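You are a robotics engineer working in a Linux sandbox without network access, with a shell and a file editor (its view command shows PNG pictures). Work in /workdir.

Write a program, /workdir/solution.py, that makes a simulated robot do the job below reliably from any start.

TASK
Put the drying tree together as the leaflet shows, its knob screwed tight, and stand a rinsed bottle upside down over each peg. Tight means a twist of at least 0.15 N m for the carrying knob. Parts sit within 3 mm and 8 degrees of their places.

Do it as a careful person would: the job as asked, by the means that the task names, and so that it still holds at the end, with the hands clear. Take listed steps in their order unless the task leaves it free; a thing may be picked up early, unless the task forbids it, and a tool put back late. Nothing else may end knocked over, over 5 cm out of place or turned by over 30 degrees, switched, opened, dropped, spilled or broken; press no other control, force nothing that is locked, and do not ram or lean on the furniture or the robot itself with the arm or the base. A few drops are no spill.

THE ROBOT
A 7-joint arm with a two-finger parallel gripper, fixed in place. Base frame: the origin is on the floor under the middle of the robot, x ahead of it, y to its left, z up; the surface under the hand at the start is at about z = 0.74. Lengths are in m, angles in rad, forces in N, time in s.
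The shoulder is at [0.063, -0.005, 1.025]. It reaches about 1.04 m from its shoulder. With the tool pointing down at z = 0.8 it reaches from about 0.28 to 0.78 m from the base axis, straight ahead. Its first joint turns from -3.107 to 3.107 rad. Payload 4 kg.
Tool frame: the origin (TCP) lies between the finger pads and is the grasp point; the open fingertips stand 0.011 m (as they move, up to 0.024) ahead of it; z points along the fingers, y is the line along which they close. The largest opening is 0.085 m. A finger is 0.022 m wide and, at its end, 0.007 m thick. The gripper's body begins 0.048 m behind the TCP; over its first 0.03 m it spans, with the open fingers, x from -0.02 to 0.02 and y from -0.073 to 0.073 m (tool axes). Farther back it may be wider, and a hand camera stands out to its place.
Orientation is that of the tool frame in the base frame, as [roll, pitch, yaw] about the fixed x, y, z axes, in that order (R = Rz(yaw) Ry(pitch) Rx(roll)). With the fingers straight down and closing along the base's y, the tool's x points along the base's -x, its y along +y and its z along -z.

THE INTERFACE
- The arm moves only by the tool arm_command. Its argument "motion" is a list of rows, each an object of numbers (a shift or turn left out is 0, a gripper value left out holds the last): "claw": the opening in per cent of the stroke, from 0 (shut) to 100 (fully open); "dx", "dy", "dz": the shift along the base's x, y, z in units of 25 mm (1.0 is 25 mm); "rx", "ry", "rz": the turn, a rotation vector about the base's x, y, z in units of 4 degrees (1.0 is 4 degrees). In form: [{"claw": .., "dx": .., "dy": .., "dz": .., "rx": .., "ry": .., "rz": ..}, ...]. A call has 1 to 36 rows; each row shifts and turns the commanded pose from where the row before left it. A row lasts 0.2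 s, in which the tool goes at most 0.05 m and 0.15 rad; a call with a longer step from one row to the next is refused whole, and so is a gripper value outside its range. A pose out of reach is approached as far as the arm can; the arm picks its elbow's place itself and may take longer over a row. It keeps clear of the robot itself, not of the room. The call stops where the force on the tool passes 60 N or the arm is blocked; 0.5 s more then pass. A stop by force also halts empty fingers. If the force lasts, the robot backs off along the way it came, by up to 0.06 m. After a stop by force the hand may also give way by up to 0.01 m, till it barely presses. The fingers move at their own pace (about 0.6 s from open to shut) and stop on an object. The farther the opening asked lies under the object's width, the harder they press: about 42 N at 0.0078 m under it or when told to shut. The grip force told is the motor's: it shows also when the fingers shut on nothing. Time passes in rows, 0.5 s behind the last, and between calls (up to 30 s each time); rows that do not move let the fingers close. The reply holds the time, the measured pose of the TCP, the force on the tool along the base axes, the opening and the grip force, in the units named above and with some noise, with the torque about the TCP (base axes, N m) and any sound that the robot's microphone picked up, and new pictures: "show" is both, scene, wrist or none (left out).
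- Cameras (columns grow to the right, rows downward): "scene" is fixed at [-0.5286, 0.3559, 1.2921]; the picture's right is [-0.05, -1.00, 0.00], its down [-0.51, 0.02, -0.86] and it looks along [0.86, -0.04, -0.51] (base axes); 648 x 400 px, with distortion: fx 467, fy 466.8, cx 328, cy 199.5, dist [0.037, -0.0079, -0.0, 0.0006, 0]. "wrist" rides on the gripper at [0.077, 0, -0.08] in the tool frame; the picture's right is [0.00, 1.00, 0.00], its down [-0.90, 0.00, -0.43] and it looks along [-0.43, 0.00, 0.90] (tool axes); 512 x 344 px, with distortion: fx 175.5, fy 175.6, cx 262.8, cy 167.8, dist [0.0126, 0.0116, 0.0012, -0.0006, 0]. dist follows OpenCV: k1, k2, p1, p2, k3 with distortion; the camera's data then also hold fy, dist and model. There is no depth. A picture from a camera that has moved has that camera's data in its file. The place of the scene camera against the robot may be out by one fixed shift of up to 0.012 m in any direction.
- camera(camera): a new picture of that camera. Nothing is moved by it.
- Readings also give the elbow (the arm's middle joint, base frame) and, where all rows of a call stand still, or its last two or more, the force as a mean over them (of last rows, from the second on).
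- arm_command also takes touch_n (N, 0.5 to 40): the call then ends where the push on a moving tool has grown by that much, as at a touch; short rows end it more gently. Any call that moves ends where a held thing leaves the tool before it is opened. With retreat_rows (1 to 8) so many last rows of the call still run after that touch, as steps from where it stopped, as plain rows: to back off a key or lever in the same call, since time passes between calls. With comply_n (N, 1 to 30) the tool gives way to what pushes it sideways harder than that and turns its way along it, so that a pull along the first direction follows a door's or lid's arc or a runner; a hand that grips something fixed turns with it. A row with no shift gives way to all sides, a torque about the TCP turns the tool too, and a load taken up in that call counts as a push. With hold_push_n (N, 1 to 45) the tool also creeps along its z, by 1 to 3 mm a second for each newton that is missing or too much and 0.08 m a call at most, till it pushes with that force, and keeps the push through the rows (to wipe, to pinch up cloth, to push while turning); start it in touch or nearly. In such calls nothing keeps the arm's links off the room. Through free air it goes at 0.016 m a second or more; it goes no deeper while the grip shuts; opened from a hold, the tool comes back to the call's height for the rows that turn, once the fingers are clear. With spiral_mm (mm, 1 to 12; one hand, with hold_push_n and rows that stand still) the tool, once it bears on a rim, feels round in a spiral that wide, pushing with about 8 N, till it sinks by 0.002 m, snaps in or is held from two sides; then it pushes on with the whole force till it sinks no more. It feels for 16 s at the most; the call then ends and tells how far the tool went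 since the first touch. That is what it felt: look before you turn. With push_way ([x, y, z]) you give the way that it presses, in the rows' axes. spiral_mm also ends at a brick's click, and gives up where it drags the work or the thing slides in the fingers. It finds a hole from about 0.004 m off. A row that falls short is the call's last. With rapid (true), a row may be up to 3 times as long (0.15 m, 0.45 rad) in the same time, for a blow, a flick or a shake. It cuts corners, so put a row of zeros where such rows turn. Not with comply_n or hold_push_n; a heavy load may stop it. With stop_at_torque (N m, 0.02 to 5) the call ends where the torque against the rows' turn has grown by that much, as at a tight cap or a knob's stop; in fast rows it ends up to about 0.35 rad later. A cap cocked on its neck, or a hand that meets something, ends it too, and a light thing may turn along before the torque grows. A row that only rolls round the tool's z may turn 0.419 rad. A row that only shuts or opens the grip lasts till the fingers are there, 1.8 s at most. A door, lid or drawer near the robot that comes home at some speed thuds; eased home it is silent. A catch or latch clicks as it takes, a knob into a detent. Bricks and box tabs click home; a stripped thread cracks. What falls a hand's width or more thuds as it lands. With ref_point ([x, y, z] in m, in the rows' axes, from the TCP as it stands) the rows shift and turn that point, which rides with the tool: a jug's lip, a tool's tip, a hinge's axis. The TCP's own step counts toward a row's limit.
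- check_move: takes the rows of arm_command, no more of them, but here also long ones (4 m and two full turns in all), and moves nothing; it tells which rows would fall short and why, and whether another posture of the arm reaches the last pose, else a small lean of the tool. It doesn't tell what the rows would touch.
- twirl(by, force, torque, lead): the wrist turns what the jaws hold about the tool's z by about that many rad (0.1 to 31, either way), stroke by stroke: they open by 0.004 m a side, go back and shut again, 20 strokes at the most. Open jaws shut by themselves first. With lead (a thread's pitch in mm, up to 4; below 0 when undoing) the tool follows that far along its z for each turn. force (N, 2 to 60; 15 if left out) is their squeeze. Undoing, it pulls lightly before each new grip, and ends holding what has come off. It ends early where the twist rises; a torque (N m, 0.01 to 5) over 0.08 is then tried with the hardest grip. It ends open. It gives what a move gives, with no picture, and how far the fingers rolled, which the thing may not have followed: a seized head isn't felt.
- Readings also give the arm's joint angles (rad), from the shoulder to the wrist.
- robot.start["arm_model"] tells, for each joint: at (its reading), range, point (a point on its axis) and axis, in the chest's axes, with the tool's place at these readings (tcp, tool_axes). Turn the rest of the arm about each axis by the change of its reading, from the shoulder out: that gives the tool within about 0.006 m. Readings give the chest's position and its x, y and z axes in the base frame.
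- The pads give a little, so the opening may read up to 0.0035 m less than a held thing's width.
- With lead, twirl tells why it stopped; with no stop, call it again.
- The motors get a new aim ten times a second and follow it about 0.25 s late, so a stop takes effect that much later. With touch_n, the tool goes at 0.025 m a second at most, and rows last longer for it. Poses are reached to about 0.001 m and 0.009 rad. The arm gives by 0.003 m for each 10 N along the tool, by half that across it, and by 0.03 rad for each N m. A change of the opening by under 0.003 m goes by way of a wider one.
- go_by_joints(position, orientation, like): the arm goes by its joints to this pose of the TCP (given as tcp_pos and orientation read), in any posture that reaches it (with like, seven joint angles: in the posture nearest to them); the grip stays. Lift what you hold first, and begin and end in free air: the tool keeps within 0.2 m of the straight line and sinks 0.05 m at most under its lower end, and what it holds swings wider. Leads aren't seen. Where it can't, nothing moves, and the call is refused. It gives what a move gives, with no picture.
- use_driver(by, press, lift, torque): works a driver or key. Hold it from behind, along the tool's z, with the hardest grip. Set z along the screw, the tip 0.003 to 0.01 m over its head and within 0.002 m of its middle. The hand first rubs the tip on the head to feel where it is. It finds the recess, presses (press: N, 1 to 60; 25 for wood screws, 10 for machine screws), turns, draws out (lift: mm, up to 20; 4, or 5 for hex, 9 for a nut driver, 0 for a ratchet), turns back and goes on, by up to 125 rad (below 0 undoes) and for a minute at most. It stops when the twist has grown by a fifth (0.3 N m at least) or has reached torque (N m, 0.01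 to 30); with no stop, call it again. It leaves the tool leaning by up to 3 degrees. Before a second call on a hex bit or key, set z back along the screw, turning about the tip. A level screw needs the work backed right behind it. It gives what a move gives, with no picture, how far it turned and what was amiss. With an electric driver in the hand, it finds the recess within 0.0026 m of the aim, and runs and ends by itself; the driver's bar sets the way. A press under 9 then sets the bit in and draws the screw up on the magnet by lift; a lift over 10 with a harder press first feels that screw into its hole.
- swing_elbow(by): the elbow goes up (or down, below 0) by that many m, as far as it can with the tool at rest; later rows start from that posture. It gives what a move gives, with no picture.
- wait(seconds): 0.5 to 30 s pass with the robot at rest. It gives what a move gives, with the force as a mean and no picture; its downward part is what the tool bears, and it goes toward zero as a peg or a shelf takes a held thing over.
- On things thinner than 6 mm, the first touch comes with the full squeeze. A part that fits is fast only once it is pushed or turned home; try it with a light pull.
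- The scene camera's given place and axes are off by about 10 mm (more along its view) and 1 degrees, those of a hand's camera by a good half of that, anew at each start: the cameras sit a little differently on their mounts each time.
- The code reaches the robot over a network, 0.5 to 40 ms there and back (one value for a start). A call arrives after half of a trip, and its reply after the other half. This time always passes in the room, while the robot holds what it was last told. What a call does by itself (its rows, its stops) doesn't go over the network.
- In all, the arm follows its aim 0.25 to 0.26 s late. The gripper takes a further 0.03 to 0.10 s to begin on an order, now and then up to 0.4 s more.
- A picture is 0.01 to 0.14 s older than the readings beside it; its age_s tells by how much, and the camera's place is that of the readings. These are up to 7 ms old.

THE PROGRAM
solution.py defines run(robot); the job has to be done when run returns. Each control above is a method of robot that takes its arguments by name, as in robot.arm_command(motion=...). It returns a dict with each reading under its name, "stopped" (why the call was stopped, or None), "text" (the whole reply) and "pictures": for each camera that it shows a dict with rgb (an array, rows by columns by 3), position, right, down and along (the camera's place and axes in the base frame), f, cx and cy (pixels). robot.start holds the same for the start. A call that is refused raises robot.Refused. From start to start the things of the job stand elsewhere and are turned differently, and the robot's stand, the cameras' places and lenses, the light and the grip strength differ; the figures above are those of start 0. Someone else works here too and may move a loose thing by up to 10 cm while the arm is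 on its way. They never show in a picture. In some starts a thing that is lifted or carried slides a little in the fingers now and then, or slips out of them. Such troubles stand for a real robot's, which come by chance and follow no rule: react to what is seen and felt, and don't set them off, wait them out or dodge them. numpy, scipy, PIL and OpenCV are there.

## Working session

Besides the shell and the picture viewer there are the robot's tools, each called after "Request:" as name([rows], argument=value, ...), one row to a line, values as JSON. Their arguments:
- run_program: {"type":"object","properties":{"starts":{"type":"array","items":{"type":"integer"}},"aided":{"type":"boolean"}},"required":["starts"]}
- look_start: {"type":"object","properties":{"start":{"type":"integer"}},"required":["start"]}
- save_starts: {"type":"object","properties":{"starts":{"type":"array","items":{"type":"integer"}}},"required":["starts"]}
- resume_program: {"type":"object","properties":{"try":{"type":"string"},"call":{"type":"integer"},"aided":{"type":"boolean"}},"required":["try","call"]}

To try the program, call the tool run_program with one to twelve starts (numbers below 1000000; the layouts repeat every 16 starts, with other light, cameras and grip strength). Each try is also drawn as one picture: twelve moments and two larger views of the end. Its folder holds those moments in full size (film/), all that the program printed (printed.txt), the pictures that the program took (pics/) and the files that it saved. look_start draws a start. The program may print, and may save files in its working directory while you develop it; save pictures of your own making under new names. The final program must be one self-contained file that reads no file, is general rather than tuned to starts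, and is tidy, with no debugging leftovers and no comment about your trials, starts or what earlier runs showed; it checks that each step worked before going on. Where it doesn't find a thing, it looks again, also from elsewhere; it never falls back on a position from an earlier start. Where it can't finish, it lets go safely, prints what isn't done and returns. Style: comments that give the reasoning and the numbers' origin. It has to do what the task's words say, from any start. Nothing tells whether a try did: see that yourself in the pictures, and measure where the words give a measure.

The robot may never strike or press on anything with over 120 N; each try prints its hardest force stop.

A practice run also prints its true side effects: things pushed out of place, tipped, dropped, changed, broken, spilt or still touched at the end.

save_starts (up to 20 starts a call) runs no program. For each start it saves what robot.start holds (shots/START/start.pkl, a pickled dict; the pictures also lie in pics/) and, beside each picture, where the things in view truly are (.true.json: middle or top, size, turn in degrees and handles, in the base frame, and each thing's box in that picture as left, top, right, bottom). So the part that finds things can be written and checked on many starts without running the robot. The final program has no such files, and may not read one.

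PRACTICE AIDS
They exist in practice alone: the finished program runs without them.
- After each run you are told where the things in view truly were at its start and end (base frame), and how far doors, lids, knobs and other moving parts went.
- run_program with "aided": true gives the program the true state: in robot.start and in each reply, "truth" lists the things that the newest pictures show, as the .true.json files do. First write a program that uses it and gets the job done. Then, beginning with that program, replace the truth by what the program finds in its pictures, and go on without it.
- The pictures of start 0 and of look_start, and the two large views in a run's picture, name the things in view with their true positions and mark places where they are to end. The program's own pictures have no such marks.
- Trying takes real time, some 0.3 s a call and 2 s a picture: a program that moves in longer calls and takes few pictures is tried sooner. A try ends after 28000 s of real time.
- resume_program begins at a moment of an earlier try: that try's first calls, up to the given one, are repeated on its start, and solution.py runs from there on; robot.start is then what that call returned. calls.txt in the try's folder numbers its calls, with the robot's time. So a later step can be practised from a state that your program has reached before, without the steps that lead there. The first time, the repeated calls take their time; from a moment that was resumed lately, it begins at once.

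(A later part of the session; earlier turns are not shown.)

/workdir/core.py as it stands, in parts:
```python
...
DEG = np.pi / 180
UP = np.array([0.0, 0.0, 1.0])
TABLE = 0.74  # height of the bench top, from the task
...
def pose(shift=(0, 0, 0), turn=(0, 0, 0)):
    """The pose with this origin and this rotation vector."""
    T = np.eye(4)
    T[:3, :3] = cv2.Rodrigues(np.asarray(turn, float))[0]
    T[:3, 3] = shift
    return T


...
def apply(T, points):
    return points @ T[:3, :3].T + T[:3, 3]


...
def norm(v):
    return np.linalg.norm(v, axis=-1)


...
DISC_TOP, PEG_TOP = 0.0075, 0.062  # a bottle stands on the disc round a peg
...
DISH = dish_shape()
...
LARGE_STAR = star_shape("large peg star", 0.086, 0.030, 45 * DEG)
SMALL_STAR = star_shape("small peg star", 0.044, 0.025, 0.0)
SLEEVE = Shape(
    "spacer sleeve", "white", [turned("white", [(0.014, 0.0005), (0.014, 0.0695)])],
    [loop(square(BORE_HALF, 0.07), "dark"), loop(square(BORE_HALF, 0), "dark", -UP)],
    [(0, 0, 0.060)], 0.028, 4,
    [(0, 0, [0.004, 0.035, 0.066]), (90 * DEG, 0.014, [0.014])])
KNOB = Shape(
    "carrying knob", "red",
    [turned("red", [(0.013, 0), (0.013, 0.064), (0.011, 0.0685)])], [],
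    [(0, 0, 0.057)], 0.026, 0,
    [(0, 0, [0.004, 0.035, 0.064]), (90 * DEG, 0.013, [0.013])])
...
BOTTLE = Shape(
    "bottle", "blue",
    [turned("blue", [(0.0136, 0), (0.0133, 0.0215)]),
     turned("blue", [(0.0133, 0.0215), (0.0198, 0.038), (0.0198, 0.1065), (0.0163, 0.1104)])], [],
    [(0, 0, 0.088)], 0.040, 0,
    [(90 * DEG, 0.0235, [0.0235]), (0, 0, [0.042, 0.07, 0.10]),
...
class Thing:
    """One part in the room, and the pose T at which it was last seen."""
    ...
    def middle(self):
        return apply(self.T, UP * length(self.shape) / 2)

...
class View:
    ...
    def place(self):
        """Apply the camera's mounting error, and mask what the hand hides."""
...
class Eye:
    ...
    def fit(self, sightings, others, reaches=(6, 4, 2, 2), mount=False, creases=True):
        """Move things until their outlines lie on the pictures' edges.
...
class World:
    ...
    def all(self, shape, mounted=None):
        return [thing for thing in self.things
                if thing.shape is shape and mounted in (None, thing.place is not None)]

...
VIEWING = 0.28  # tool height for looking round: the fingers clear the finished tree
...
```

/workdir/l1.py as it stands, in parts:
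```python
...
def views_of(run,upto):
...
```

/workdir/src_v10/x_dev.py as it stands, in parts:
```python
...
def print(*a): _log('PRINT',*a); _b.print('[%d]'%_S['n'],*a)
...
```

View /workdir/v_fin.png

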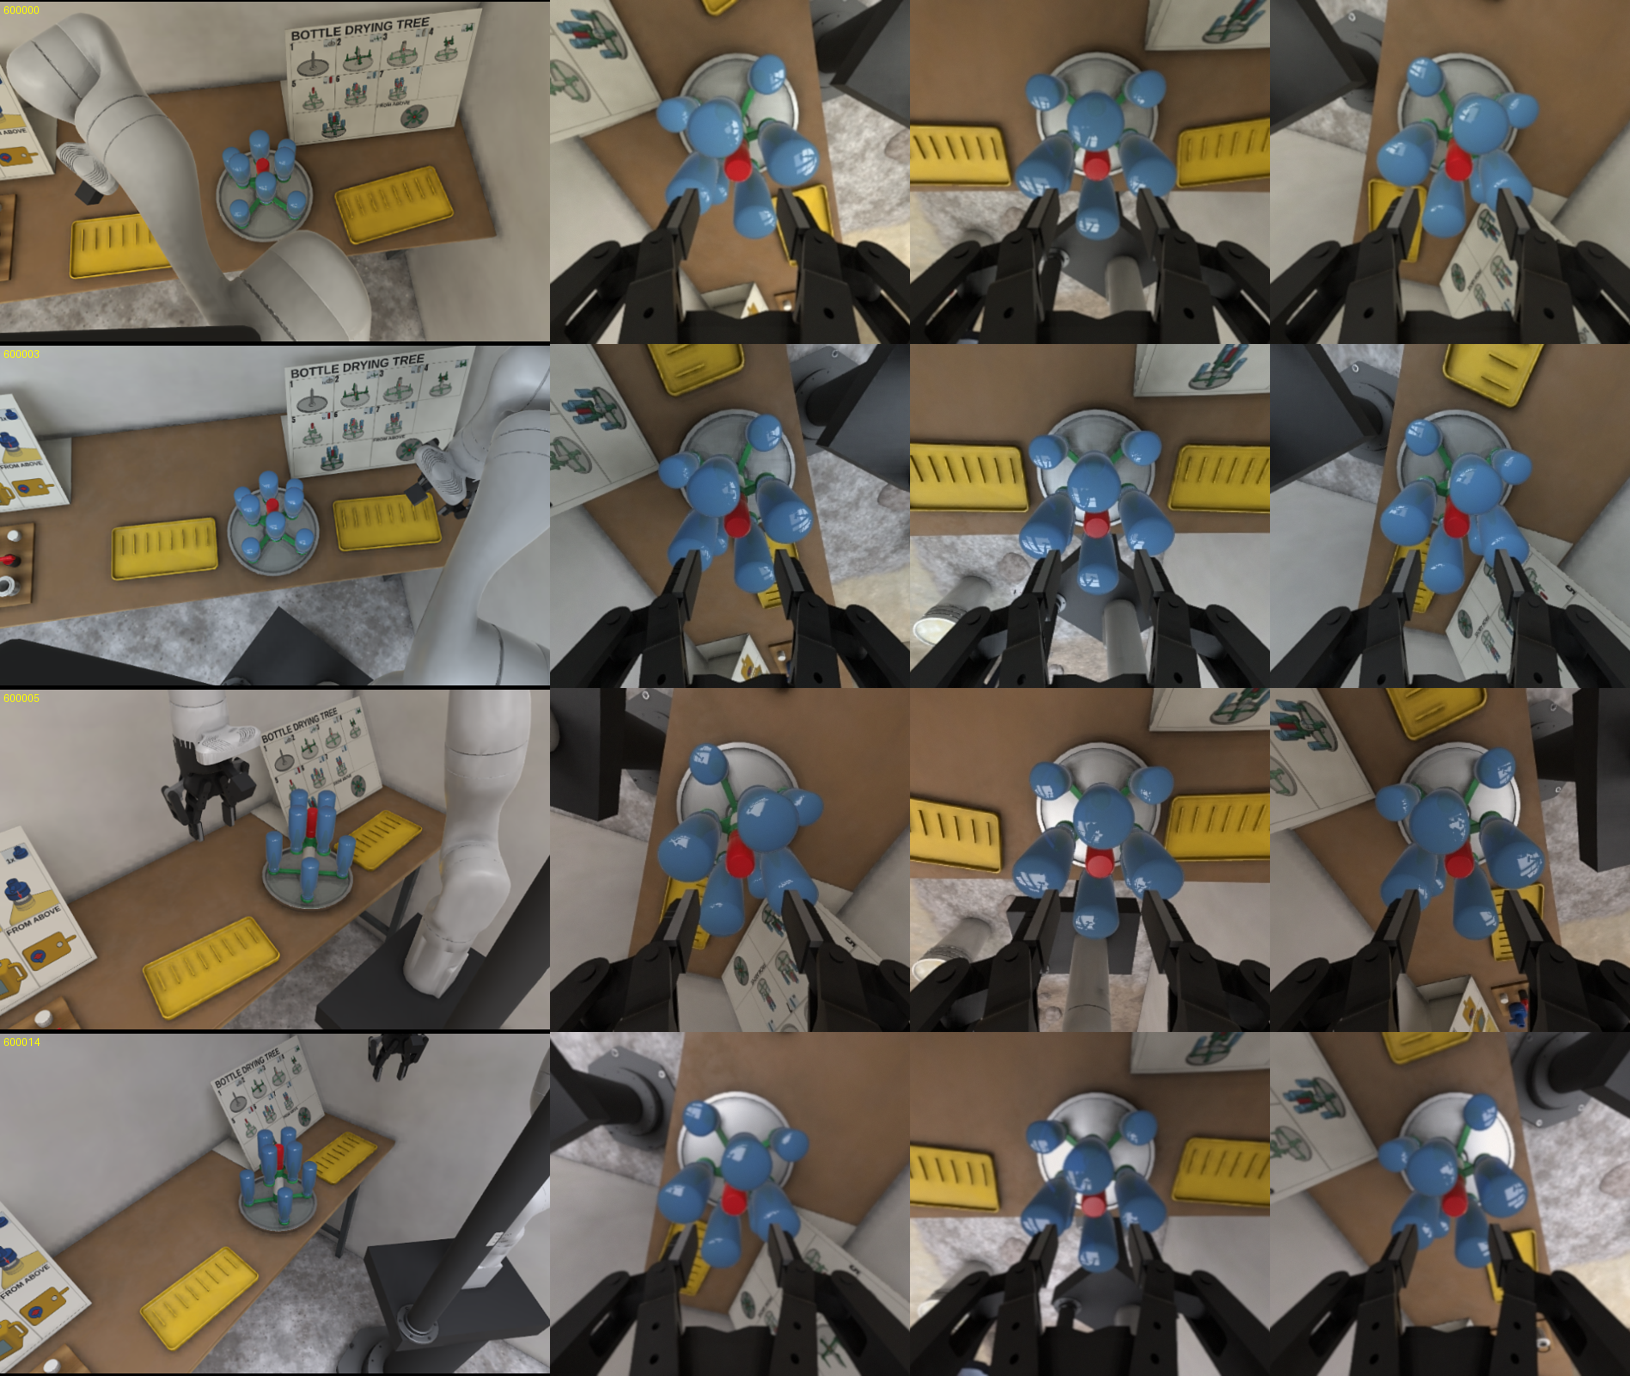

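```bash
cd /workdir; cat m34.py; cat src/80_job.py
```

```text
import numpy as np,io,contextlib,sys
A={}
for f in sys.argv[1:]:
    g={}
    with contextlib.redirect_stdout(io.StringIO()): exec(open(f).read(),g)
    A.update(g['D'])
pegs,w=g['pegs'],g['w']
out={k:[] for k in ('lo own','lo nom','up own','up nom')}; tu=[]
for s,(d,L,S,M,K,lo,up) in A.items():
    tu.append((w(L[2]-d[2]),w(M[2]-d[2])))
    for k,c,R,a0,B in (('lo own',L,86,45,lo),('lo nom',d,86,45,lo),('up own',M,44,0,up),('up nom',d,44,0,up)):
        P=pegs(c,c[2],R,a0)
        for b in B:
            p=P[np.linalg.norm(P-b,axis=1).argmin()]; r=(p-c[:2])/R; e=b-p; out[k].append((e@r,e[1]*r[0]-e[0]*r[1]))
for k,v in out.items():
    v=np.array(v); R=86 if 'lo' in k else 44; rv=np.array([2/12,2/12+(R*np.pi/180)**2/12])
    print(k,len(v),'mean radial/tangential',v.mean(0).round(2),'sd without rounding',np.sqrt(np.maximum(v.var(0)-rv,0)).round(2))
print('star turns to the post: mean',np.mean(tu,0).round(2),'sd without rounding',np.sqrt(np.var(tu,0)-2/12).round(2))

# --------------------------------------------------------------------------
# Handling
# --------------------------------------------------------------------------

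# Once a part is on its post, rubbing pushes with up to 3 N (then the dish
# slides), and that is no reason to stop.
RUBBING = 6
MISHAPS = 2  # with one grip; then the part is put down, which also frees the view


class Place:
    """Where one part belongs: at a point in the axes of the part that bears
    it, down a post or peg that ends at the height top."""

    def __init__(self, shape, base, point, top):
        self.shape, self.base, self.point = shape, base, np.array(point)
        self.depth = top - point[2]
        self.shifts = 0  # how often a part has been moved on the bench for it
        self.catches = 0  # how often its part has not gone down
        self.reseatings = 0  # how often its part has been set down anew

    def seats(self):
        """The part's pose there, in all the ways in which it may be turned."""
        seat = upright(self.base.T @ pose(self.point))
        return np.array([seat @ yawed(angle * DEG)
                         for angle in np.arange(0, 360, 360 / (self.shape.turns or 48))])

    def offset(self, thing):
        return thing.middle() - Thing(self.shape, self.seats()[0]).middle()

    def holds(self, thing):
        """A part that is down on its post or peg has less play than the task's
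        3 mm and 8 degrees; one that is not is off by far more. Pictures may
        add 3 mm."""
        turn = min(norm(difference(seat, thing.T)[3:]) for seat in self.seats())
        return (norm(self.offset(thing)) < 0.006 and
                (turn if self.shape.paint == "green" else lean(thing.T)) < 8 * DEG)


class Hand(Scout):
    """Takes parts and puts them down, looking before and after each step."""

    def __init__(self, robot):
        super().__init__(robot)
        self.grip, self.mishaps = None, 0  # and how many there have been with it
        # The held part's pose in tool axes, as gripped or after the last slide;
        # the pose that fitted the picture best then, and how well.
        self.first_hold = self.seeming_hold = self.first_score = None
        self.taken = None  # how it lay, and the tool's pose and posture there

    @contextmanager
    def dip(self):
        """Whatever happens down there, the hand comes straight up again."""
        top = self.arm.T[2, 3]
        try:
            yield
        finally:
            self.rise(top - TABLE)

    def hover(self, T):
        """How far a part with this pose has to be lifted: off the post, if need be."""
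        on_post = norm((T - self.dish.T)[:2, 3]) < 0.02
        return max(HOVER, on_post * (TABLE + STUD_TOP + 0.02 - T[2, 3]))

    def way(self, thing, place):
        """A grip that takes a part to a place, and the posture over it; or none.
        The turn of a sleeve's bore shows only when it stands."""
        if not (thing.shape is SLEEVE and thing.lies()):
            with suppress(Refusal):
                return self.world.plan(thing, *grips(thing), self.hover(thing.T),
                                       place.seats(), place.depth + HEADROOM)
        return None

    def pick(self, place):
        """A loose part for this place and its way there; or none. One that is
        in the way there goes first; then far ones, while the tree leaves the
        most ways open."""
        world = self.world
        loose = sorted(world.all(place.shape, mounted=False), key=lambda thing: (
            norm(place.offset(thing)) > 0.07,
            world.doubt * world.dice.random() - norm(thing.middle() - world.chain.shoulder)))
        return next(((thing, *way) for thing in loose if (way := self.way(thing, place))), None)

    def see_loose(self, thing, view):
        """Measure a loose part from over it, and see that the plan still holds."""
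        planned = thing.T
        if not self.track(thing, [view]):
            self.lose(thing, "is no longer where it was")
        self.settle(thing, [view])
        change = difference(planned, thing.T)
        if norm(change[:3]) > 0.01 or norm(change[3:]) > 8 * DEG:
            self.unsure_near = thing.middle()
            raise Trouble(f"the {thing.shape.name} has moved")

    def note_bumps(self):
        """Something is in the way under one fingertip or the other. Keep clear
        of both places until a grip has worked."""
        arm = self.arm
        for y in np.array([-1, 1]) * (arm.width / 2 + 0.0035):
            tip = apply(arm.T, np.array([0, y, fingertip(arm.width)]))
            self.world.bumps.append((tip - 0.02 * UP, tip - 0.004 * UP, 0.006))

    def take(self, thing, grip, q):
        """Grip a part and lift it."""
        arm, world, shape = self.arm, self.world, thing.shape
        hover = UP * self.hover(thing.T)
        arm.claw(opening(grip))
        self.travel(q, shifted(thing.T @ grip.pose, hover))
        view = self.look()
        if thing.place:  # little of it shows among its neighbours
            self.see_tree(view)
        else:
            self.see_loose(thing, view)
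        T = thing.T @ grip.pose
        if shape is SLEEVE and not thing.lies():
            thing.T = squared(thing.T, length(SLEEVE), [view])
        if not arm.can_reach(T):
            raise Trouble(f"the arm cannot reach the {shape.name} that way")
        arm.line(shifted(T, hover))
        with self.dip():
            # A touch in the last 3 mm is a tip on the tray, and does no harm.
            if not arm.line(T, touch_n=TOUCH) and arm.T[2, 3] > T[2, 3] + 0.003:
                self.note_bumps()
                self.unsure_near = thing.middle()
                raise Trouble(f"the hand touched something on its way to the {shape.name}")
            arm.claw(0)
            if abs(arm.width - grip.width) > 0.005:
                arm.claw(opening(grip))
                self.unsure_near = thing.middle()
                raise Trouble(f"the fingers did not close on the {shape.name}")
            thing.place, world.bumps = None, []
            # Closing pads centre the part and set its axis square to them.
            hold = inverse(arm.T) @ thing.T
            point, axis = apply(inverse(arm.T), T[:3, 3]), hold[:3, 2]
            hold = pose(point * (1, 0, 1), np.cross(axis, axis * (1, 0, 1))) @ shifted(hold, -point)
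            world.held, world.hold, self.first_hold = thing, hold, hold
            self.grip, self.taken, self.mishaps = grip, (arm.T @ hold, T, q), 0
            self.first_score, self.seeming_hold = self.fit_held(self.look(), hold, 0.004, 0.07, 8)
        self.check_grip()

    def check_grip(self):
        """See that the part is still between the fingers. The opening may read
        up to 3.5 mm under its width."""
        arm, world, thing = self.arm, self.world, self.world.held
        if thing and (arm.reply["stopped"] or arm.width < self.grip.width - 0.004):
            arm.claw(0)
            if arm.width < 0.003:
                thing.T, world.held = arm.T @ world.hold, None
                self.rise(0.15)  # clear of it, however it has landed
                self.lose(thing, "slipped out of the fingers")

    def fit_held(self, view, hold, slide=0.001, swing=0.012, reach=4):
        """Fit the held part, which can slide and swing between the pads, may
        roll about the stretch that is gripped, and hardly moves in any other
        way. Gives the fit's score and the part's pose in tool axes."""
        thing, tool = self.world.held, view.tool
        thing.T = tool @ hold
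        # The spread about the TCP in tool axes, carried over to the part's origin.
        lever, axis = thing.T[:3, 3] - tool[:3, 3], thing.T[:3, 2]
        M = np.kron(np.eye(2), tool[:3, :3])
        M[:3, 3:] = np.cross(tool[:3, :3].T, lever).T
        spread = M * (slide, 0.0005, slide, 0.008, swing, 0.008)
        roll = 0.05 * np.r_[np.cross(axis, lever), axis]
        reaches = [r for r in (12, 8, 4, 3, 2, 2) if r <= reach]
        self.eye.fit([(thing, [view], spread @ spread.T + np.outer(roll, roll))],
                     self.things, reaches)
        return view.closeness(thing, self.things), inverse(tool) @ thing.T

    def see_held(self, view):
        """Measure how the part sits in the fingers. So near the lens, a small
        error of the camera's place looks like a slide. So slides are measured
        against the picture taken on gripping, and believed only where they fit
        clearly better; a swing only where it fits better still."""
        world, seeming = self.world, self.seeming_hold
        # A few points find some edge wherever they are laid: it takes 25 to
        # tell a slide, and 60 to tell a swing from one.
        count = view.match(world.held, self.things)[0]
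        if count < 25:
            return
        score = self.fit_held(view, seeming)[0]
        if score < max(self.first_score - 0.1, 0.5):
            slides = [pose((x, 0, z)) for x, z in [(0, 0), (0, 0.008), (0.008, 0), (-0.008, 0)]]
            swings = [pose(turn=(0, angle * DEG, 0)) for angle in (7, -7, 15, -15)]
            bar = max(score + 0.12, 0.5)
            searches = [(slides, 0.012), (slides + swings, 0.1)]
            for starts, swing in searches if count > 60 else searches[:1]:
                slid = max((self.fit_held(view, start @ seeming, 0.006, swing, 12)
                            for start in starts), key=lambda fit: fit[0])
                if slid[0] > bar:
                    score, self.seeming_hold = slid
                    bar = score + 0.04
            if self.seeming_hold is not seeming:
                self.first_hold = self.first_hold @ inverse(seeming) @ self.seeming_hold
        if score > 0.4:
            world.hold = self.fit_held(view, self.first_hold)[1]
        world.held.T = view.tool @ world.hold
        if score <= 0.4:
            raise Trouble(f"the {world.held.shape.name} does not show in the fingers as it should")

    def release(self):
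        thing = self.world.held
        thing.T, self.world.held = self.arm.T @ self.world.hold, None
        self.arm.claw(opening(self.grip))

    def set_down(self, seats=None):
        """Put the held part down in one of these poses, or as it lay before;
        failing that, take the hand back to where it gripped, which was free."""
        arm, world = self.arm, self.world
        rest, T, q = self.taken
        if seats is None:
            turns = range(0, 360, 15) if world.held.shape.turns == 0 else [0]
            seats = np.array([rest @ yawed(turn * DEG) for turn in turns])
        poses, hover = seats @ inverse(world.hold), self.hover(rest)
        with suppress(Refusal):
            i, q = world.choose(poses, hover, opening(self.grip), arm.q, 1 + poses[:, 2, 2])
            T = poses[i]
        self.travel(q, shifted(T, UP * hover))
        with self.dip():
            if arm.line(shifted(T, UP * 0.005), touch_n=TOUCH):
                arm.line(shifted(T, UP * -0.005), step=0.001, touch_n=TOUCH)
            self.check_grip()
            self.release()

    def lies_free(self, thing):
        """Whether a part lies where it can be gripped in the usual way."""
        grip = grips(thing)[0]
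        with suppress(Refusal):
            self.world.choose(thing.T @ grip.pose, HOVER, opening(grip), self.arm.q)
            return thing.lies()
        return False

    def spare_seats(self, thing):
        """Sets of poses on bare spots of the bench from which a part can be
        taken in the usual way, or will be a step nearer to that."""
        shape, world = thing.shape, self.world
        spots = [spot for spot in world.room.bare_spots(self.overviews)
                 if 0.35 < norm((spot - world.chain.shoulder)[:2]) < 0.75 and
                 all(norm((spot - other.middle())[:2]) > 0.09 for other in self.things)]
        spots.sort(key=lambda spot: norm(spot - thing.middle()) + world.doubt * world.dice.random())
        standing = [np.eye(4)] + [Thing(shape, np.eye(4)).reversed()] * (shape is SLEEVE)
        lying = [pose(UP * height, (0, tilt, 0)) @ pose(-UP * length(shape) / 2, UP * roll * DEG)
                 for tilt, height, _ in shape.rests if tilt == 90 * DEG
                 for roll in range(0, 360, 60)]
        # A knob or bottle is laid down, so that it cannot topple. But if a bottle
        # could be gripped as it lies, the trouble is at its peg: held from
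        # above, it gets to any.
        stand = shape.turns or shape is BOTTLE and self.lies_free(thing)
        for rests in [standing, lying] if stand else [lying]:
            if rests and spots:
                yield np.array([pose(spot, UP * turn * DEG) @ rest for spot in spots[:4]
                                for turn in range(0, 360, 30) for rest in rests])

    def shift(self, shape):
        """No such part can be put into the tree from where it is: move one to
        a bare spot first."""
        world = self.world
        for thing in sorted(world.all(shape, mounted=False), key=lambda _: world.dice.random()):
            for seats, (grip, costs) in itertools.product(self.spare_seats(thing),
                                                          makeshift_grips(thing)):
                try:
                    grip, q = world.plan(thing, grip, costs, self.hover(thing.T), seats, HOVER)
                except Refusal:
                    continue
                self.take(thing, grip, q)
                self.set_down(seats)
                if lean(thing.T) > 135 * DEG and shape is SLEEVE:  # its ends are alike
                    thing.T = thing.reversed()
                return
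        for thing in world.all(shape, mounted=False):  # things may lie otherwise than they seemed
            self.unsure_near, world.bumps = thing.middle(), []
        raise Trouble(f"no {shape.name} that can be gripped was found")

    def force(self):
        """The mean force on the tool at rest; it is good to 0.3 N."""
        return np.array(self.arm.call("wait", seconds=0.5)["mean force"])

    def engaged(self):
        """Whether the held part is on its post, and not on top of it: lifted
        by a hair and moved sideways, it then meets the post."""
        arm, T = self.arm, self.arm.T
        across = heading(bearing(T[:3, 1]))  # the pads bear this way best
        pushes = []
        for side in (1, -1):
            arm.line(shifted(T, 0.0015 * UP + 0.0022 * side * across))
            pushes.append(-self.force() @ across)
        arm.line(T)
        return pushes[0] - pushes[1] > 1.5

    def put(self, place):
        """Slide the held part down its post or peg, and let go."""
        arm, world, thing = self.arm, self.world, self.world.held
        name, top = thing.shape.name, place.depth
        i, q = world.choose(place.seats() @ inverse(world.hold), top + HEADROOM,
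                            opening(self.grip), arm.q)
        # A square bore has 6 degrees of play either way, and the turns of bore
        # and post are each known to about 1. After two catches, try to either side.
        twist = yawed((0, 0, 4, -4)[place.catches % 4] * DEG * bool(thing.shape.turns))

        def aim(height):
            return shifted(place.seats()[i] @ twist @ inverse(world.hold), UP * height)

        def measure():
            self.check_grip()
            view = self.look()
            self.see_held(view)
            self.see_tree(view)
            return difference(aim(0), arm.T)

        def lower(start, aside):
            """In stages, since each takes out what the one before went astray;
            the square post begins 16 mm under the top. The last one creeps."""
            stages = [(z, 0.005) for z in top - np.array([0.006, 0.013, 0.026])
                      if 0.003 < z < start]
            for z, step in stages + [(0.003, 0.005), (-0.001, 0.001)]:
                limit = RUBBING if arm.T[2, 3] < aim(top - 0.022)[2, 3] else TOUCH
                if not arm.line(shifted(aim(z), aside), step=step, touch_n=limit):
                    break

        self.travel(q, aim(top + HEADROOM))
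        with self.dip():
            for _ in range(5):
                off = measure()
                if norm(off[:2]) < 0.002 and off[2] < top + 0.013 and norm(off[3:]) < 2 * DEG:
                    break
                arm.line(aim(top + 0.01), step=0.01, touch_n=TOUCH)
            else:
                raise Trouble(f"the {name} could not be lined up")
            unloaded, aside = np.array(arm.reply["mean force"]), np.zeros(3)
            for catch in range(7):
                lower(off[2], aside)
                off = measure()
                push = (arm.reply["mean force"] - unloaded) * (1, 1, 0)
                # A held part's height is known to some 3 mm. The knob goes only
                # 8 mm down its stud, so there the hand feels for it as well.
                if off[2] < 0.005 and (top > 0.02 or self.engaged()):
                    break
                # Give way to a post that pushes sideways. On a flat end, feel
                # round in steps of about a bore's play.
                if norm(push) > 1:
                    aside = off[:3] * (1, 1, 0) + 0.001 * push / norm(push)
                else:
                    aside = 0.0005 * (2 + catch // 2) * heading(catch * 144 * DEG)
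                arm.line(shifted(aim(max(off[2], 0) + 0.002), aside))
            else:
                # The part has been pushed about, and the tree may have been:
                # the one is taken anew, and the other measured anew.
                place.catches += 1
                self.mishaps, self.tree_moved = MISHAPS, True
                raise Trouble(f"the {name} caught {1000 * off[2]:.0f} mm over its seat")
            self.release()
            thing.T, thing.place = place.seats()[i] @ twist, place

    def sits(self, thing, views, least=0.5):
        """Whether these pictures show a part in its place."""
        was = thing.T
        if not (self.track(thing, views, PEGGED if thing.shape is BOTTLE else SEATED, least) and
                thing.place.holds(thing)):
            thing.T = was
        return thing.T is not was

    def inspect(self, thing):
        """See that a part has stayed in its place. Where the picture from
        here leaves doubt, look from three more sides."""
        view = self.look()
        self.see_tree(view)
        if not self.sits(thing, [view]):
            self.judge(thing)

    def look_over(self, point):
        stations = self.sides(point * (1, 1, 0) + UP * (TABLE + VIEWING), (110, 0, -110))
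        views = [view for station in stations for view in self.look_from(*station)]
        if not views:
            raise Trouble("the hand cannot get over the tree")
        self.see_tree(*views)
        return views

    def judge(self, thing):
        views = self.look_over(thing.middle())
        if self.sits(thing, views):
            return
        if not self.track(thing, views, RESTING):
            self.lose(thing, "is not to be seen in its place")
        if not thing.place.holds(thing):
            thing.place = None
            raise Trouble(f"the {thing.shape.name} does not sit right")


# --------------------------------------------------------------------------
# The job
# --------------------------------------------------------------------------

ATTEMPTS = 14  # for each step
KNOCKS = 2  # in all; then the room is not as it was seen, and the work ends
SHIFTS = 6  # for one place; a part may have to be freed first and stood up then
TWIST = 0.25  # N m; 0.15 is asked for, and the wrist's reading is noisy
LEAD = 1.25  # mm a turn, as for an M8 stud


class Job(Hand):

    def __init__(self, robot):
        super().__init__(robot)
        self.home = self.arm.T
        self.tight = self.knob_jammed = False
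        self.vain_searches = 0

    def persist(self, step, *arguments):
        """Do a step. After a trouble, find out how things stand and try anew,
        with other grips and ways. Tells whether the step was done."""
        for attempt in range(ATTEMPTS):
            if self.knocks >= KNOCKS:
                break
            self.world.doubt = 0.15 * attempt
            try:
                self.check_grip()
                if self.world.held and (self.mishaps >= MISHAPS or self.grip.makeshift):
                    self.lay_aside(self.world.held)
                if self.tree_moved:
                    self.refind_dish()
                step(*arguments)
                return True
            except Trouble as trouble:
                self.mishaps += 1
                print(f"Trouble: {trouble}")
        return False

    def lay_aside(self, thing):
        self.set_down()
        if thing.shape is KNOB and thing.lies():  # its ends look much alike
            thing.T = thing.reversed()

    def occupant(self, place):
        return next((thing for thing in self.things if thing.place is place), None)

    def recover(self, place):
        """Find out how things lie after a mishap. A part that went missing
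        near its place may have dropped into it."""
        near, seat = self.unsure_near, place.seats()[0]
        if place.shape in self.missing() and norm((near - seat[:3, 3])[:2]) < 0.04:
            views = self.look_over(seat[:3, 3])
            thing = Thing(place.shape, seat)
            thing.place = place
            if not self.occupant(place) and self.sits(thing, views, 0.7):
                self.things.append(thing)
        self.search(near)

    def fetch(self, place):
        """Get a part for this place into the hand."""
        world, shape = self.world, place.shape
        if not world.all(shape, mounted=False) and self.vain_searches < 2:
            self.search(self.dish.T[:3, 3], most=24)
            self.vain_searches += not world.all(shape, mounted=False)
        while not (choice := self.pick(place)):
            if place.shifts == SHIFTS:
                raise Trouble(f"the {shape.name} cannot be brought to its place")
            self.shift(shape)
            place.shifts += 1
        self.take(*choice)

    def fill(self, place):
        """Bring a part to its place, from wherever the last attempt ended."""
        world = self.world
        if self.unsure_near is not None and not world.held:
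            self.recover(place)
        if not world.held and not self.occupant(place):
            self.fetch(place)
        if world.held:
            self.put(place)
        self.inspect(self.occupant(place))

    def tighten(self, place):
        """Screw the knob down, the hand in line with the post."""
        arm, world = self.arm, self.world
        if not self.occupant(place):
            self.fill(place)
        knob = self.occupant(place)
        grip, costs = grips(knob)
        poses = upright(knob.T) @ grip.pose[costs == 0]
        i, q = world.choose(poses, 0.04, opening(grip), arm.q)
        arm.claw(opening(grip))
        self.travel(q, shifted(poses[i], UP * 0.04))
        self.see_knob(knob)
        T = shifted(poses[i], (self.dish.T - poses[i])[:3, 3] * (1, 1, 0))
        with self.dip():
            arm.line(shifted(T, UP * 0.025))
            if not arm.line(T, touch_n=TOUCH):
                raise Trouble("the hand touched something on its way to the knob")
            if self.knob_jammed:  # back to the start of the thread
                arm.call("twirl", by=-7, force=20, lead=-LEAD)
            # The thread takes 38 rad, and a call gives some 15.
            for _ in range(5):
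                stopped = arm.call("twirl", by=31, force=20, torque=TWIST, lead=LEAD)["stopped"]
                if abs(arm.q[2]) > 0.5 and arm.width > KNOB.width:  # the strokes let the elbow sink
                    with suppress(Refusal):
                        arm.call("swing_elbow", by=0.3)
                if stopped:
                    break
            knob.T = shifted(knob.T, UP * (arm.T[2, 3] - T[2, 3]))
            arm.claw(opening(grip))
        # From above its height is known to some 2 mm. One that has jammed
        # stops within a turn, 6 mm high.
        proud = self.see_knob(knob)
        firm = "rose to the torque" in (stopped or "")
        self.tight, self.knob_jammed = firm and proud < 0.004, firm and proud >= 0.004
        if not self.tight:
            raise Trouble(f"the knob is not tight, {1000 * proud:.0f} mm over its seat ({stopped})")

    def see_knob(self, knob):
        """See that the knob is on its stud, and how far it has yet to go down."""
        view = self.look()
        self.see_tree(view)
        if not self.track(knob, [view], (0.0005, 0.0005, 0.005, 0.008, 0.008, FREE), 0.4):
            self.judge(knob)
        home = STACK[-1][1] - THREAD
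        knob.place.point[2] = np.clip(knob.T[2, 3] - TABLE, home, home + THREAD)
        return knob.T[2, 3] - TABLE - home

    def pegs(self, star):
        """A star's pegs. The hand comes at them best from the left or right,
        so the one behind goes first, while it is still free there, and then
        the one in front."""
        out = heading(bearing(star.T[:3, 3] - self.world.chain.shoulder))
        places = [Place(BOTTLE, star, (x, y, DISC_TOP), PEG_TOP) for x, y, _ in star.shape.grips]
        return sorted(places, key=lambda place: -abs(star.T[:3, :3] @ place.point @ out + 0.003))

    def finish(self, pegs):
        """Look at the bottles from above, and put right what is not."""
        for place in pegs:
            if not self.occupant(place):
                self.fill(place)
        views = self.look_over(self.dish.T[:3, 3])
        bottles = [self.occupant(place) for place in pegs]
        for thing in bottles:
            if self.match(thing, views)[0] >= 40 and not self.sits(thing, views):
                self.judge(thing)
        # A bottle's 2.8 mm of play use up nearly all of the 3 mm allowed, and
        # these pictures are good to 0.5 mm. One near the edge is set down anew,
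        # before the next tier is begun.
        for thing, place in zip(bottles[-4:], pegs[-4:]):
            if norm(place.offset(thing)[:2]) > 0.0022 and place.reseatings < 2:
                place.reseatings += 1
                if way := self.way(thing, place):
                    self.take(thing, *way)
                    return self.finish(pegs)

    def work(self):
        """The leaflet's steps in their order. Each rests on the one before,
        except that one bottle does not depend on another."""
        if not self.persist(self.survey):
            return
        places = [Place(shape, self.dish, (0, 0, height), STUD_TOP) for shape, height in STACK]
        steps = [(self.fill, place) for place in places] + [(self.tighten, places[-1])]
        if not all(self.persist(*step) for step in steps):
            return
        pegs = []
        for star in [self.occupant(place) for place in places[::2]]:
            for place in self.pegs(star):
                pegs.append(place)
                self.persist(self.fill, place)
            self.persist(self.finish, pegs)

    def withdraw(self):
        """Let go of anything that is held, and go back to over where the hand began."""
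        if self.world.held:
            self.set_down()
        self.rise(VIEWING)
        if self.world.room:
            self.look_from(self.home[:3, 3] * (1, 1, 0) + UP * (TABLE + CLEAR),
                           bearing(self.home[:3, 0]))

    def report(self):
        undone = [f"{count - len(self.world.all(shape, mounted=True))} x {shape.name} not in place"
                  for shape, count in KIT if len(self.world.all(shape, mounted=True)) < count]
        undone += ["knob not tight"] * (not self.tight) + ["hand not empty"] * bool(self.world.held)
        print("Not done: " + "; ".join(undone) if undone else "The tree and its bottles are up.")


def run(robot):
    job = Job(robot)
    job.work()
    # The dish need not be looked for any more, and a held part has to be put
    # down even after knocks.
    job.tree_moved, job.knocks = False, min(job.knocks, KNOCKS - 1)
    job.persist(job.withdraw)
    job.report()
```

```bash
cd /workdir; python3 m34.py m32.py m33.py m35.py; echo; python3 m34.py m35.py; for s in 600007 600015 600003 600014; do echo $s; grep -c . runs/035_start$s/calls.txt; ls runs/035_start$s/pics/*_wrist.png | wc -l; done; head -c 600 runs/035_start600015/calls.txt; grep -h twirl runs/035_start600015/calls.txt | cut -c1-300
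```

```text
lo own 140 mean radial/tangential [-0.43  0.09] sd without rounding [0.8  0.78]
lo nom 140 mean radial/tangential [-0.44  0.66] sd without rounding [0.91 1.52]
up own 144 mean radial/tangential [-0.15 -0.11] sd without rounding [0.78 0.87]
up nom 144 mean radial/tangential [-0.15  0.1 ] sd without rounding [0.82 0.98]
star turns to the post: mean [0.39 0.28] sd without rounding [0.79 0.65]

lo own 47 mean radial/tangential [-0.45  0.13] sd without rounding [0.74 0.79]
lo nom 47 mean radial/tangential [-0.46  0.38] sd without rounding [0.82 1.68]
up own 48 mean radial/tangential [-0.09 -0.17] sd without rounding [0.9  0.91]
up nom 48 mean radial/tangential [-0.09  0.16] sd without rounding [0.91 0.97]
star turns to the post: mean [0.17 0.42] sd without rounding [0.9  0.76]
600007
380
101
600015
382
97
600003
414
105
600014
443
117
1 1.0 s arm_command
2 1.8 s arm_command
3 2.7 s arm_command
4 6.3 s arm_command
5 7.0 s arm_command
6 11.0 s arm_command
7 11.7 s arm_command
8 15.5 s arm_command
9 16.2 s arm_command
10 24.8 s go_by_joints
11 25.6 s arm_command
12 29.1 s go_by_joints
13 29.8 s arm_command
14 34.9 s go_by_joints
15 35.6 s arm_command
16 39.8 s go_by_joints
17 40.5 s arm_command
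18 44.8 s go_by_joints
19 45.5 s arm_command
20 49.7 s go_by_joints
21 50.4 s arm_command
22 57.9 s go_by_joints
23 58.6 s arm_command
24 61.1 s go_by_joints
25 63.3 s go_by_joints
26 64.0 s arm_command
27 68.1 s go_by_joints
28 68.9 s 140 329.4 s twirl
142 402.2 s twirl
144 441.9 s twirl
```

```bash
cd /workdir; cat > l16.py <<'E'
from l1 import *
import io,contextlib
from multiprocessing import Pool
g={}
with contextlib.redirect_stdout(io.StringIO()): exec(open(sys.argv[2]).read(),g)
D=g['D']; RUN=sys.argv[1]
def one(s):
    d,L,S,M,K,lo,up=D[s]; V=views_of(f'{RUN}_start{s}',9999); eye=V[0].eye
    P=lambda p,z,t=0:pose((p[0]/1e3,p[1]/1e3,TABLE+z),UP*t*DEG)
    dish=Thing(DISH,P(d,0,d[2])); C=V[7:13]
    eye.fit([(dish,C,(.001,.001,1e-4,1e-4,1e-4,.01))],[dish],(14,10,6,4,3),mount=True,creases=False); eye.calibrated=True
    for v in V: v.place()
    eye.fit([(dish,C,(.001,.001,1e-4,1e-4,1e-4,.01))],[dish],(4,3,2,2),mount=True)
    for v in V: v.place()
    over=lambda v:abs(v.tool[2,3]-TABLE-VIEWING)<0.045 and norm(v.tool[:2,3]-dish.T[:2,3])<0.06 and v.tool[2,2]<-0.99
    trip=[V[i:i+3] for i in range(40,len(V)-2) if all(over(v) for v in V[i:i+3])]
    low,last=trip[0],trip[-1]
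    big=Thing(LARGE_STAR,P(L,0.022,L[2])); sm=Thing(SMALL_STAR,P(M,0.122,M[2])); sl=Thing(SLEEVE,P(d,0.052,d[2])); kn=Thing(KNOB,P(K,0.147))
    Bl=[Thing(BOTTLE,P(b,0.022+DISC_TOP)) for b in lo]; Bu=[Thing(BOTTLE,P(b,0.122+DISC_TOP)) for b in up]
    out=[]
    for star,B,views,others in ((big,Bl,low,[dish,big,sm,sl,kn]+Bl),(sm,Bu,last,[dish,big,sm,sl,kn]+Bl+Bu)):
        eye.fit([(star,views,(.0004,.0004,.0005,.004,.004,.005))],others,(4,2,2),creases=False)
        for b in B:
            eye.fit([(b,views,(.0005,.0005,.0005,.004,.004,.04))],others,(4,3,2),creases=False)
            pg=apply(star.T,np.array(star.shape.grips)); out.append(1e3*norm((pg-b.middle())[:,:2]).min())
    return s,len(trip),np.round(out,1)
if __name__=='__main__':
    with Pool(2) as p:
        for r in p.imap(one,D): print(*r)
E
python3 l16.py 035 m35.py
```

```text
600000 2 [0.1 0.7 1.2 0.6 1.3 0.9 0.8 1.9]
600001 3 [0.2 2.1 0.8 1.8 1.5 0.4 0.2 0.1]
600002 2 [0.2 1.2 0.8 0.2 1.2 0.5 0.9 0.6]
600003 5 [0.9 0.4 0.7 0.7 0.7 0.9 1.6 1.7]
600004 3 [0.9 1.  1.4 2.1 0.3 1.3 1.  0.5]
600005 2 [1.6 1.4 0.9 0.2 1.8 1.5 2.4]
600006 2 [1.2 1.7 2.1 0.8 2.1 2.4 1.7 1.3]
600007 3 [1.8 1.5 1.2 1.3 1.1 2.2 1.7 3.1]
600012 3 [1.9 0.3 0.4 1.2 1.5 1.8 0.4 1. ]
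600013 2 [1.6 1.4 0.4 1.3 0.8 1.7 1.9 0.7]
600014 7 [1.5 1.9 0.3 0.2 1.  1.4 1.  2.1]
600015 2 [0.5 3.1 3.1 0.8 2.2 0.5 0.1 0.3]
```

```bash
cd /workdir; sed -e 's/(.0004,.0004,.0005,.004,.004,.005)/SEATED/; s/(.0005,.0005,.0005,.004,.004,.04)/(.005,.005,.0005,.002,.002,.04)/' l16.py > l17.py; sed -i 's/    return s,len(trip),np.round(out,1)/    return s,len(trip),np.round(out,1),round((bearing(big.T[:3,0])\/DEG-L[2]+45)%90-45,2),np.round([1e3*b.middle()[:2]-p for b,p in zip(Bl+Bu,lo+up)],1).tolist()/' l17.py; python3 l17.py 035 m35.py
```

```text
600000 2 [0.2 0.9 1.2 0.4 1.7 1.4 1.2 2. ] 0.02 [[0.1, -0.6], [-0.5, -1.4], [0.3, -0.8], [-0.5, -0.6], [-0.5, 0.0], [-0.6, -0.7], [-0.3, -0.3], [-0.6, -0.5]]
600001 3 [0.4 2.3 0.9 1.3 1.9 0.4 0.7 0.4] -0.4 [[-0.9, -0.2], [-0.9, 1.3], [-0.2, -0.6], [0.0, -0.7], [-0.4, -0.2], [-0.5, 0.0], [-0.3, -0.5], [0.2, -0.5]]
600002 2 [0.2 0.8 0.8 0.5 1.5 0.5 1.3 1.4] 0.16 [[0.2, -0.3], [-0.6, 0.3], [-0.3, -0.5], [0.4, 0.1], [0.2, 0.3], [0.3, -0.3], [0.2, 0.1], [-0.1, -0.0]]
600003 5 [1.1 0.7 0.7 0.6 0.6 0.8 1.5 1.4] 0.16 [[-0.5, -0.6], [-0.4, -0.1], [0.3, -0.1], [-0.5, -0.5], [0.0, -0.1], [-0.1, -0.4], [-0.6, -0.1], [-0.2, -0.0]]
600004 3 [2.1 3.3 1.9 5.3 0.7 1.8 0.8 0.2] 0.19 [[-1.4, 0.6], [3.2, 0.5], [2.5, -0.3], [-3.1, -1.4], [0.2, 0.5], [-0.5, 0.2], [-0.5, 0.1], [-0.7, 0.3]]
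600005 2 [1.2 1.6 0.7 1.  2.  1.3 1.7] 0.31 [[-0.7, -0.2], [-0.6, -0.5], [-0.4, 0.2], [0.1, -0.6], [-0.2, -0.1], [-0.4, -0.6], [-0.2, 0.3]]
600006 2 [0.9 2.  1.8 0.9 1.9 2.6 1.7 1.6] 0.48 [[0.2, -0.3], [-0.0, -0.3], [0.1, 0.1], [-0.2, -0.3], [0.6, -0.2], [0.3, -0.1], [-0.2, -0.6], [0.5, 0.6]]
600007 3 [1.  3.6 3.5 4.6 1.4 2.6 1.  2.4] 0.21 [[-0.5, -1.2], [2.1, 0.0], [-1.3, 2.1], [-0.2, -3.4], [-0.3, 0.0], [-0.6, 0.8], [-0.8, 1.0], [-0.7, -0.2]]
600012 3 [5.6 1.2 9.1 8.2 1.5 2.  0.5 1.1] -0.31 [[-3.6, -1.6], [1.0, -0.3], [-6.2, -5.4], [5.6, -4.4], [-0.4, -0.2], [-0.8, 0.2], [-0.3, 0.2], [-0.1, 0.2]]
600013 2 [1.8 1.5 0.9 1.6 0.7 1.7 1.7 1. ] 0.5 [[0.4, 0.2], [0.6, -0.6], [0.0, -0.4], [0.6, 0.1], [0.8, 0.0], [0.6, -0.2], [0.2, -0.2], [0.0, -0.7]]
600014 7 [1.5 2.1 0.4 0.6 1.1 1.  0.9 2.1] 0.17 [[0.1, 0.2], [-1.1, 0.1], [0.3, 0.4], [-1.2, -0.0], [0.2, 0.4], [0.9, 0.2], [0.5, -0.2], [0.3, -0.2]]
600015 2 [0.9 2.5 1.6 0.4 2.9 1.  1.  1. ] 0.6 [[-0.6, -0.1], [-1.1, -0.5], [-0.0, -0.3], [-0.3, -0.9], [-1.0, -0.3], [-0.2, -0.7], [-0.0, -0.3], [-0.4, -0.3]]
```

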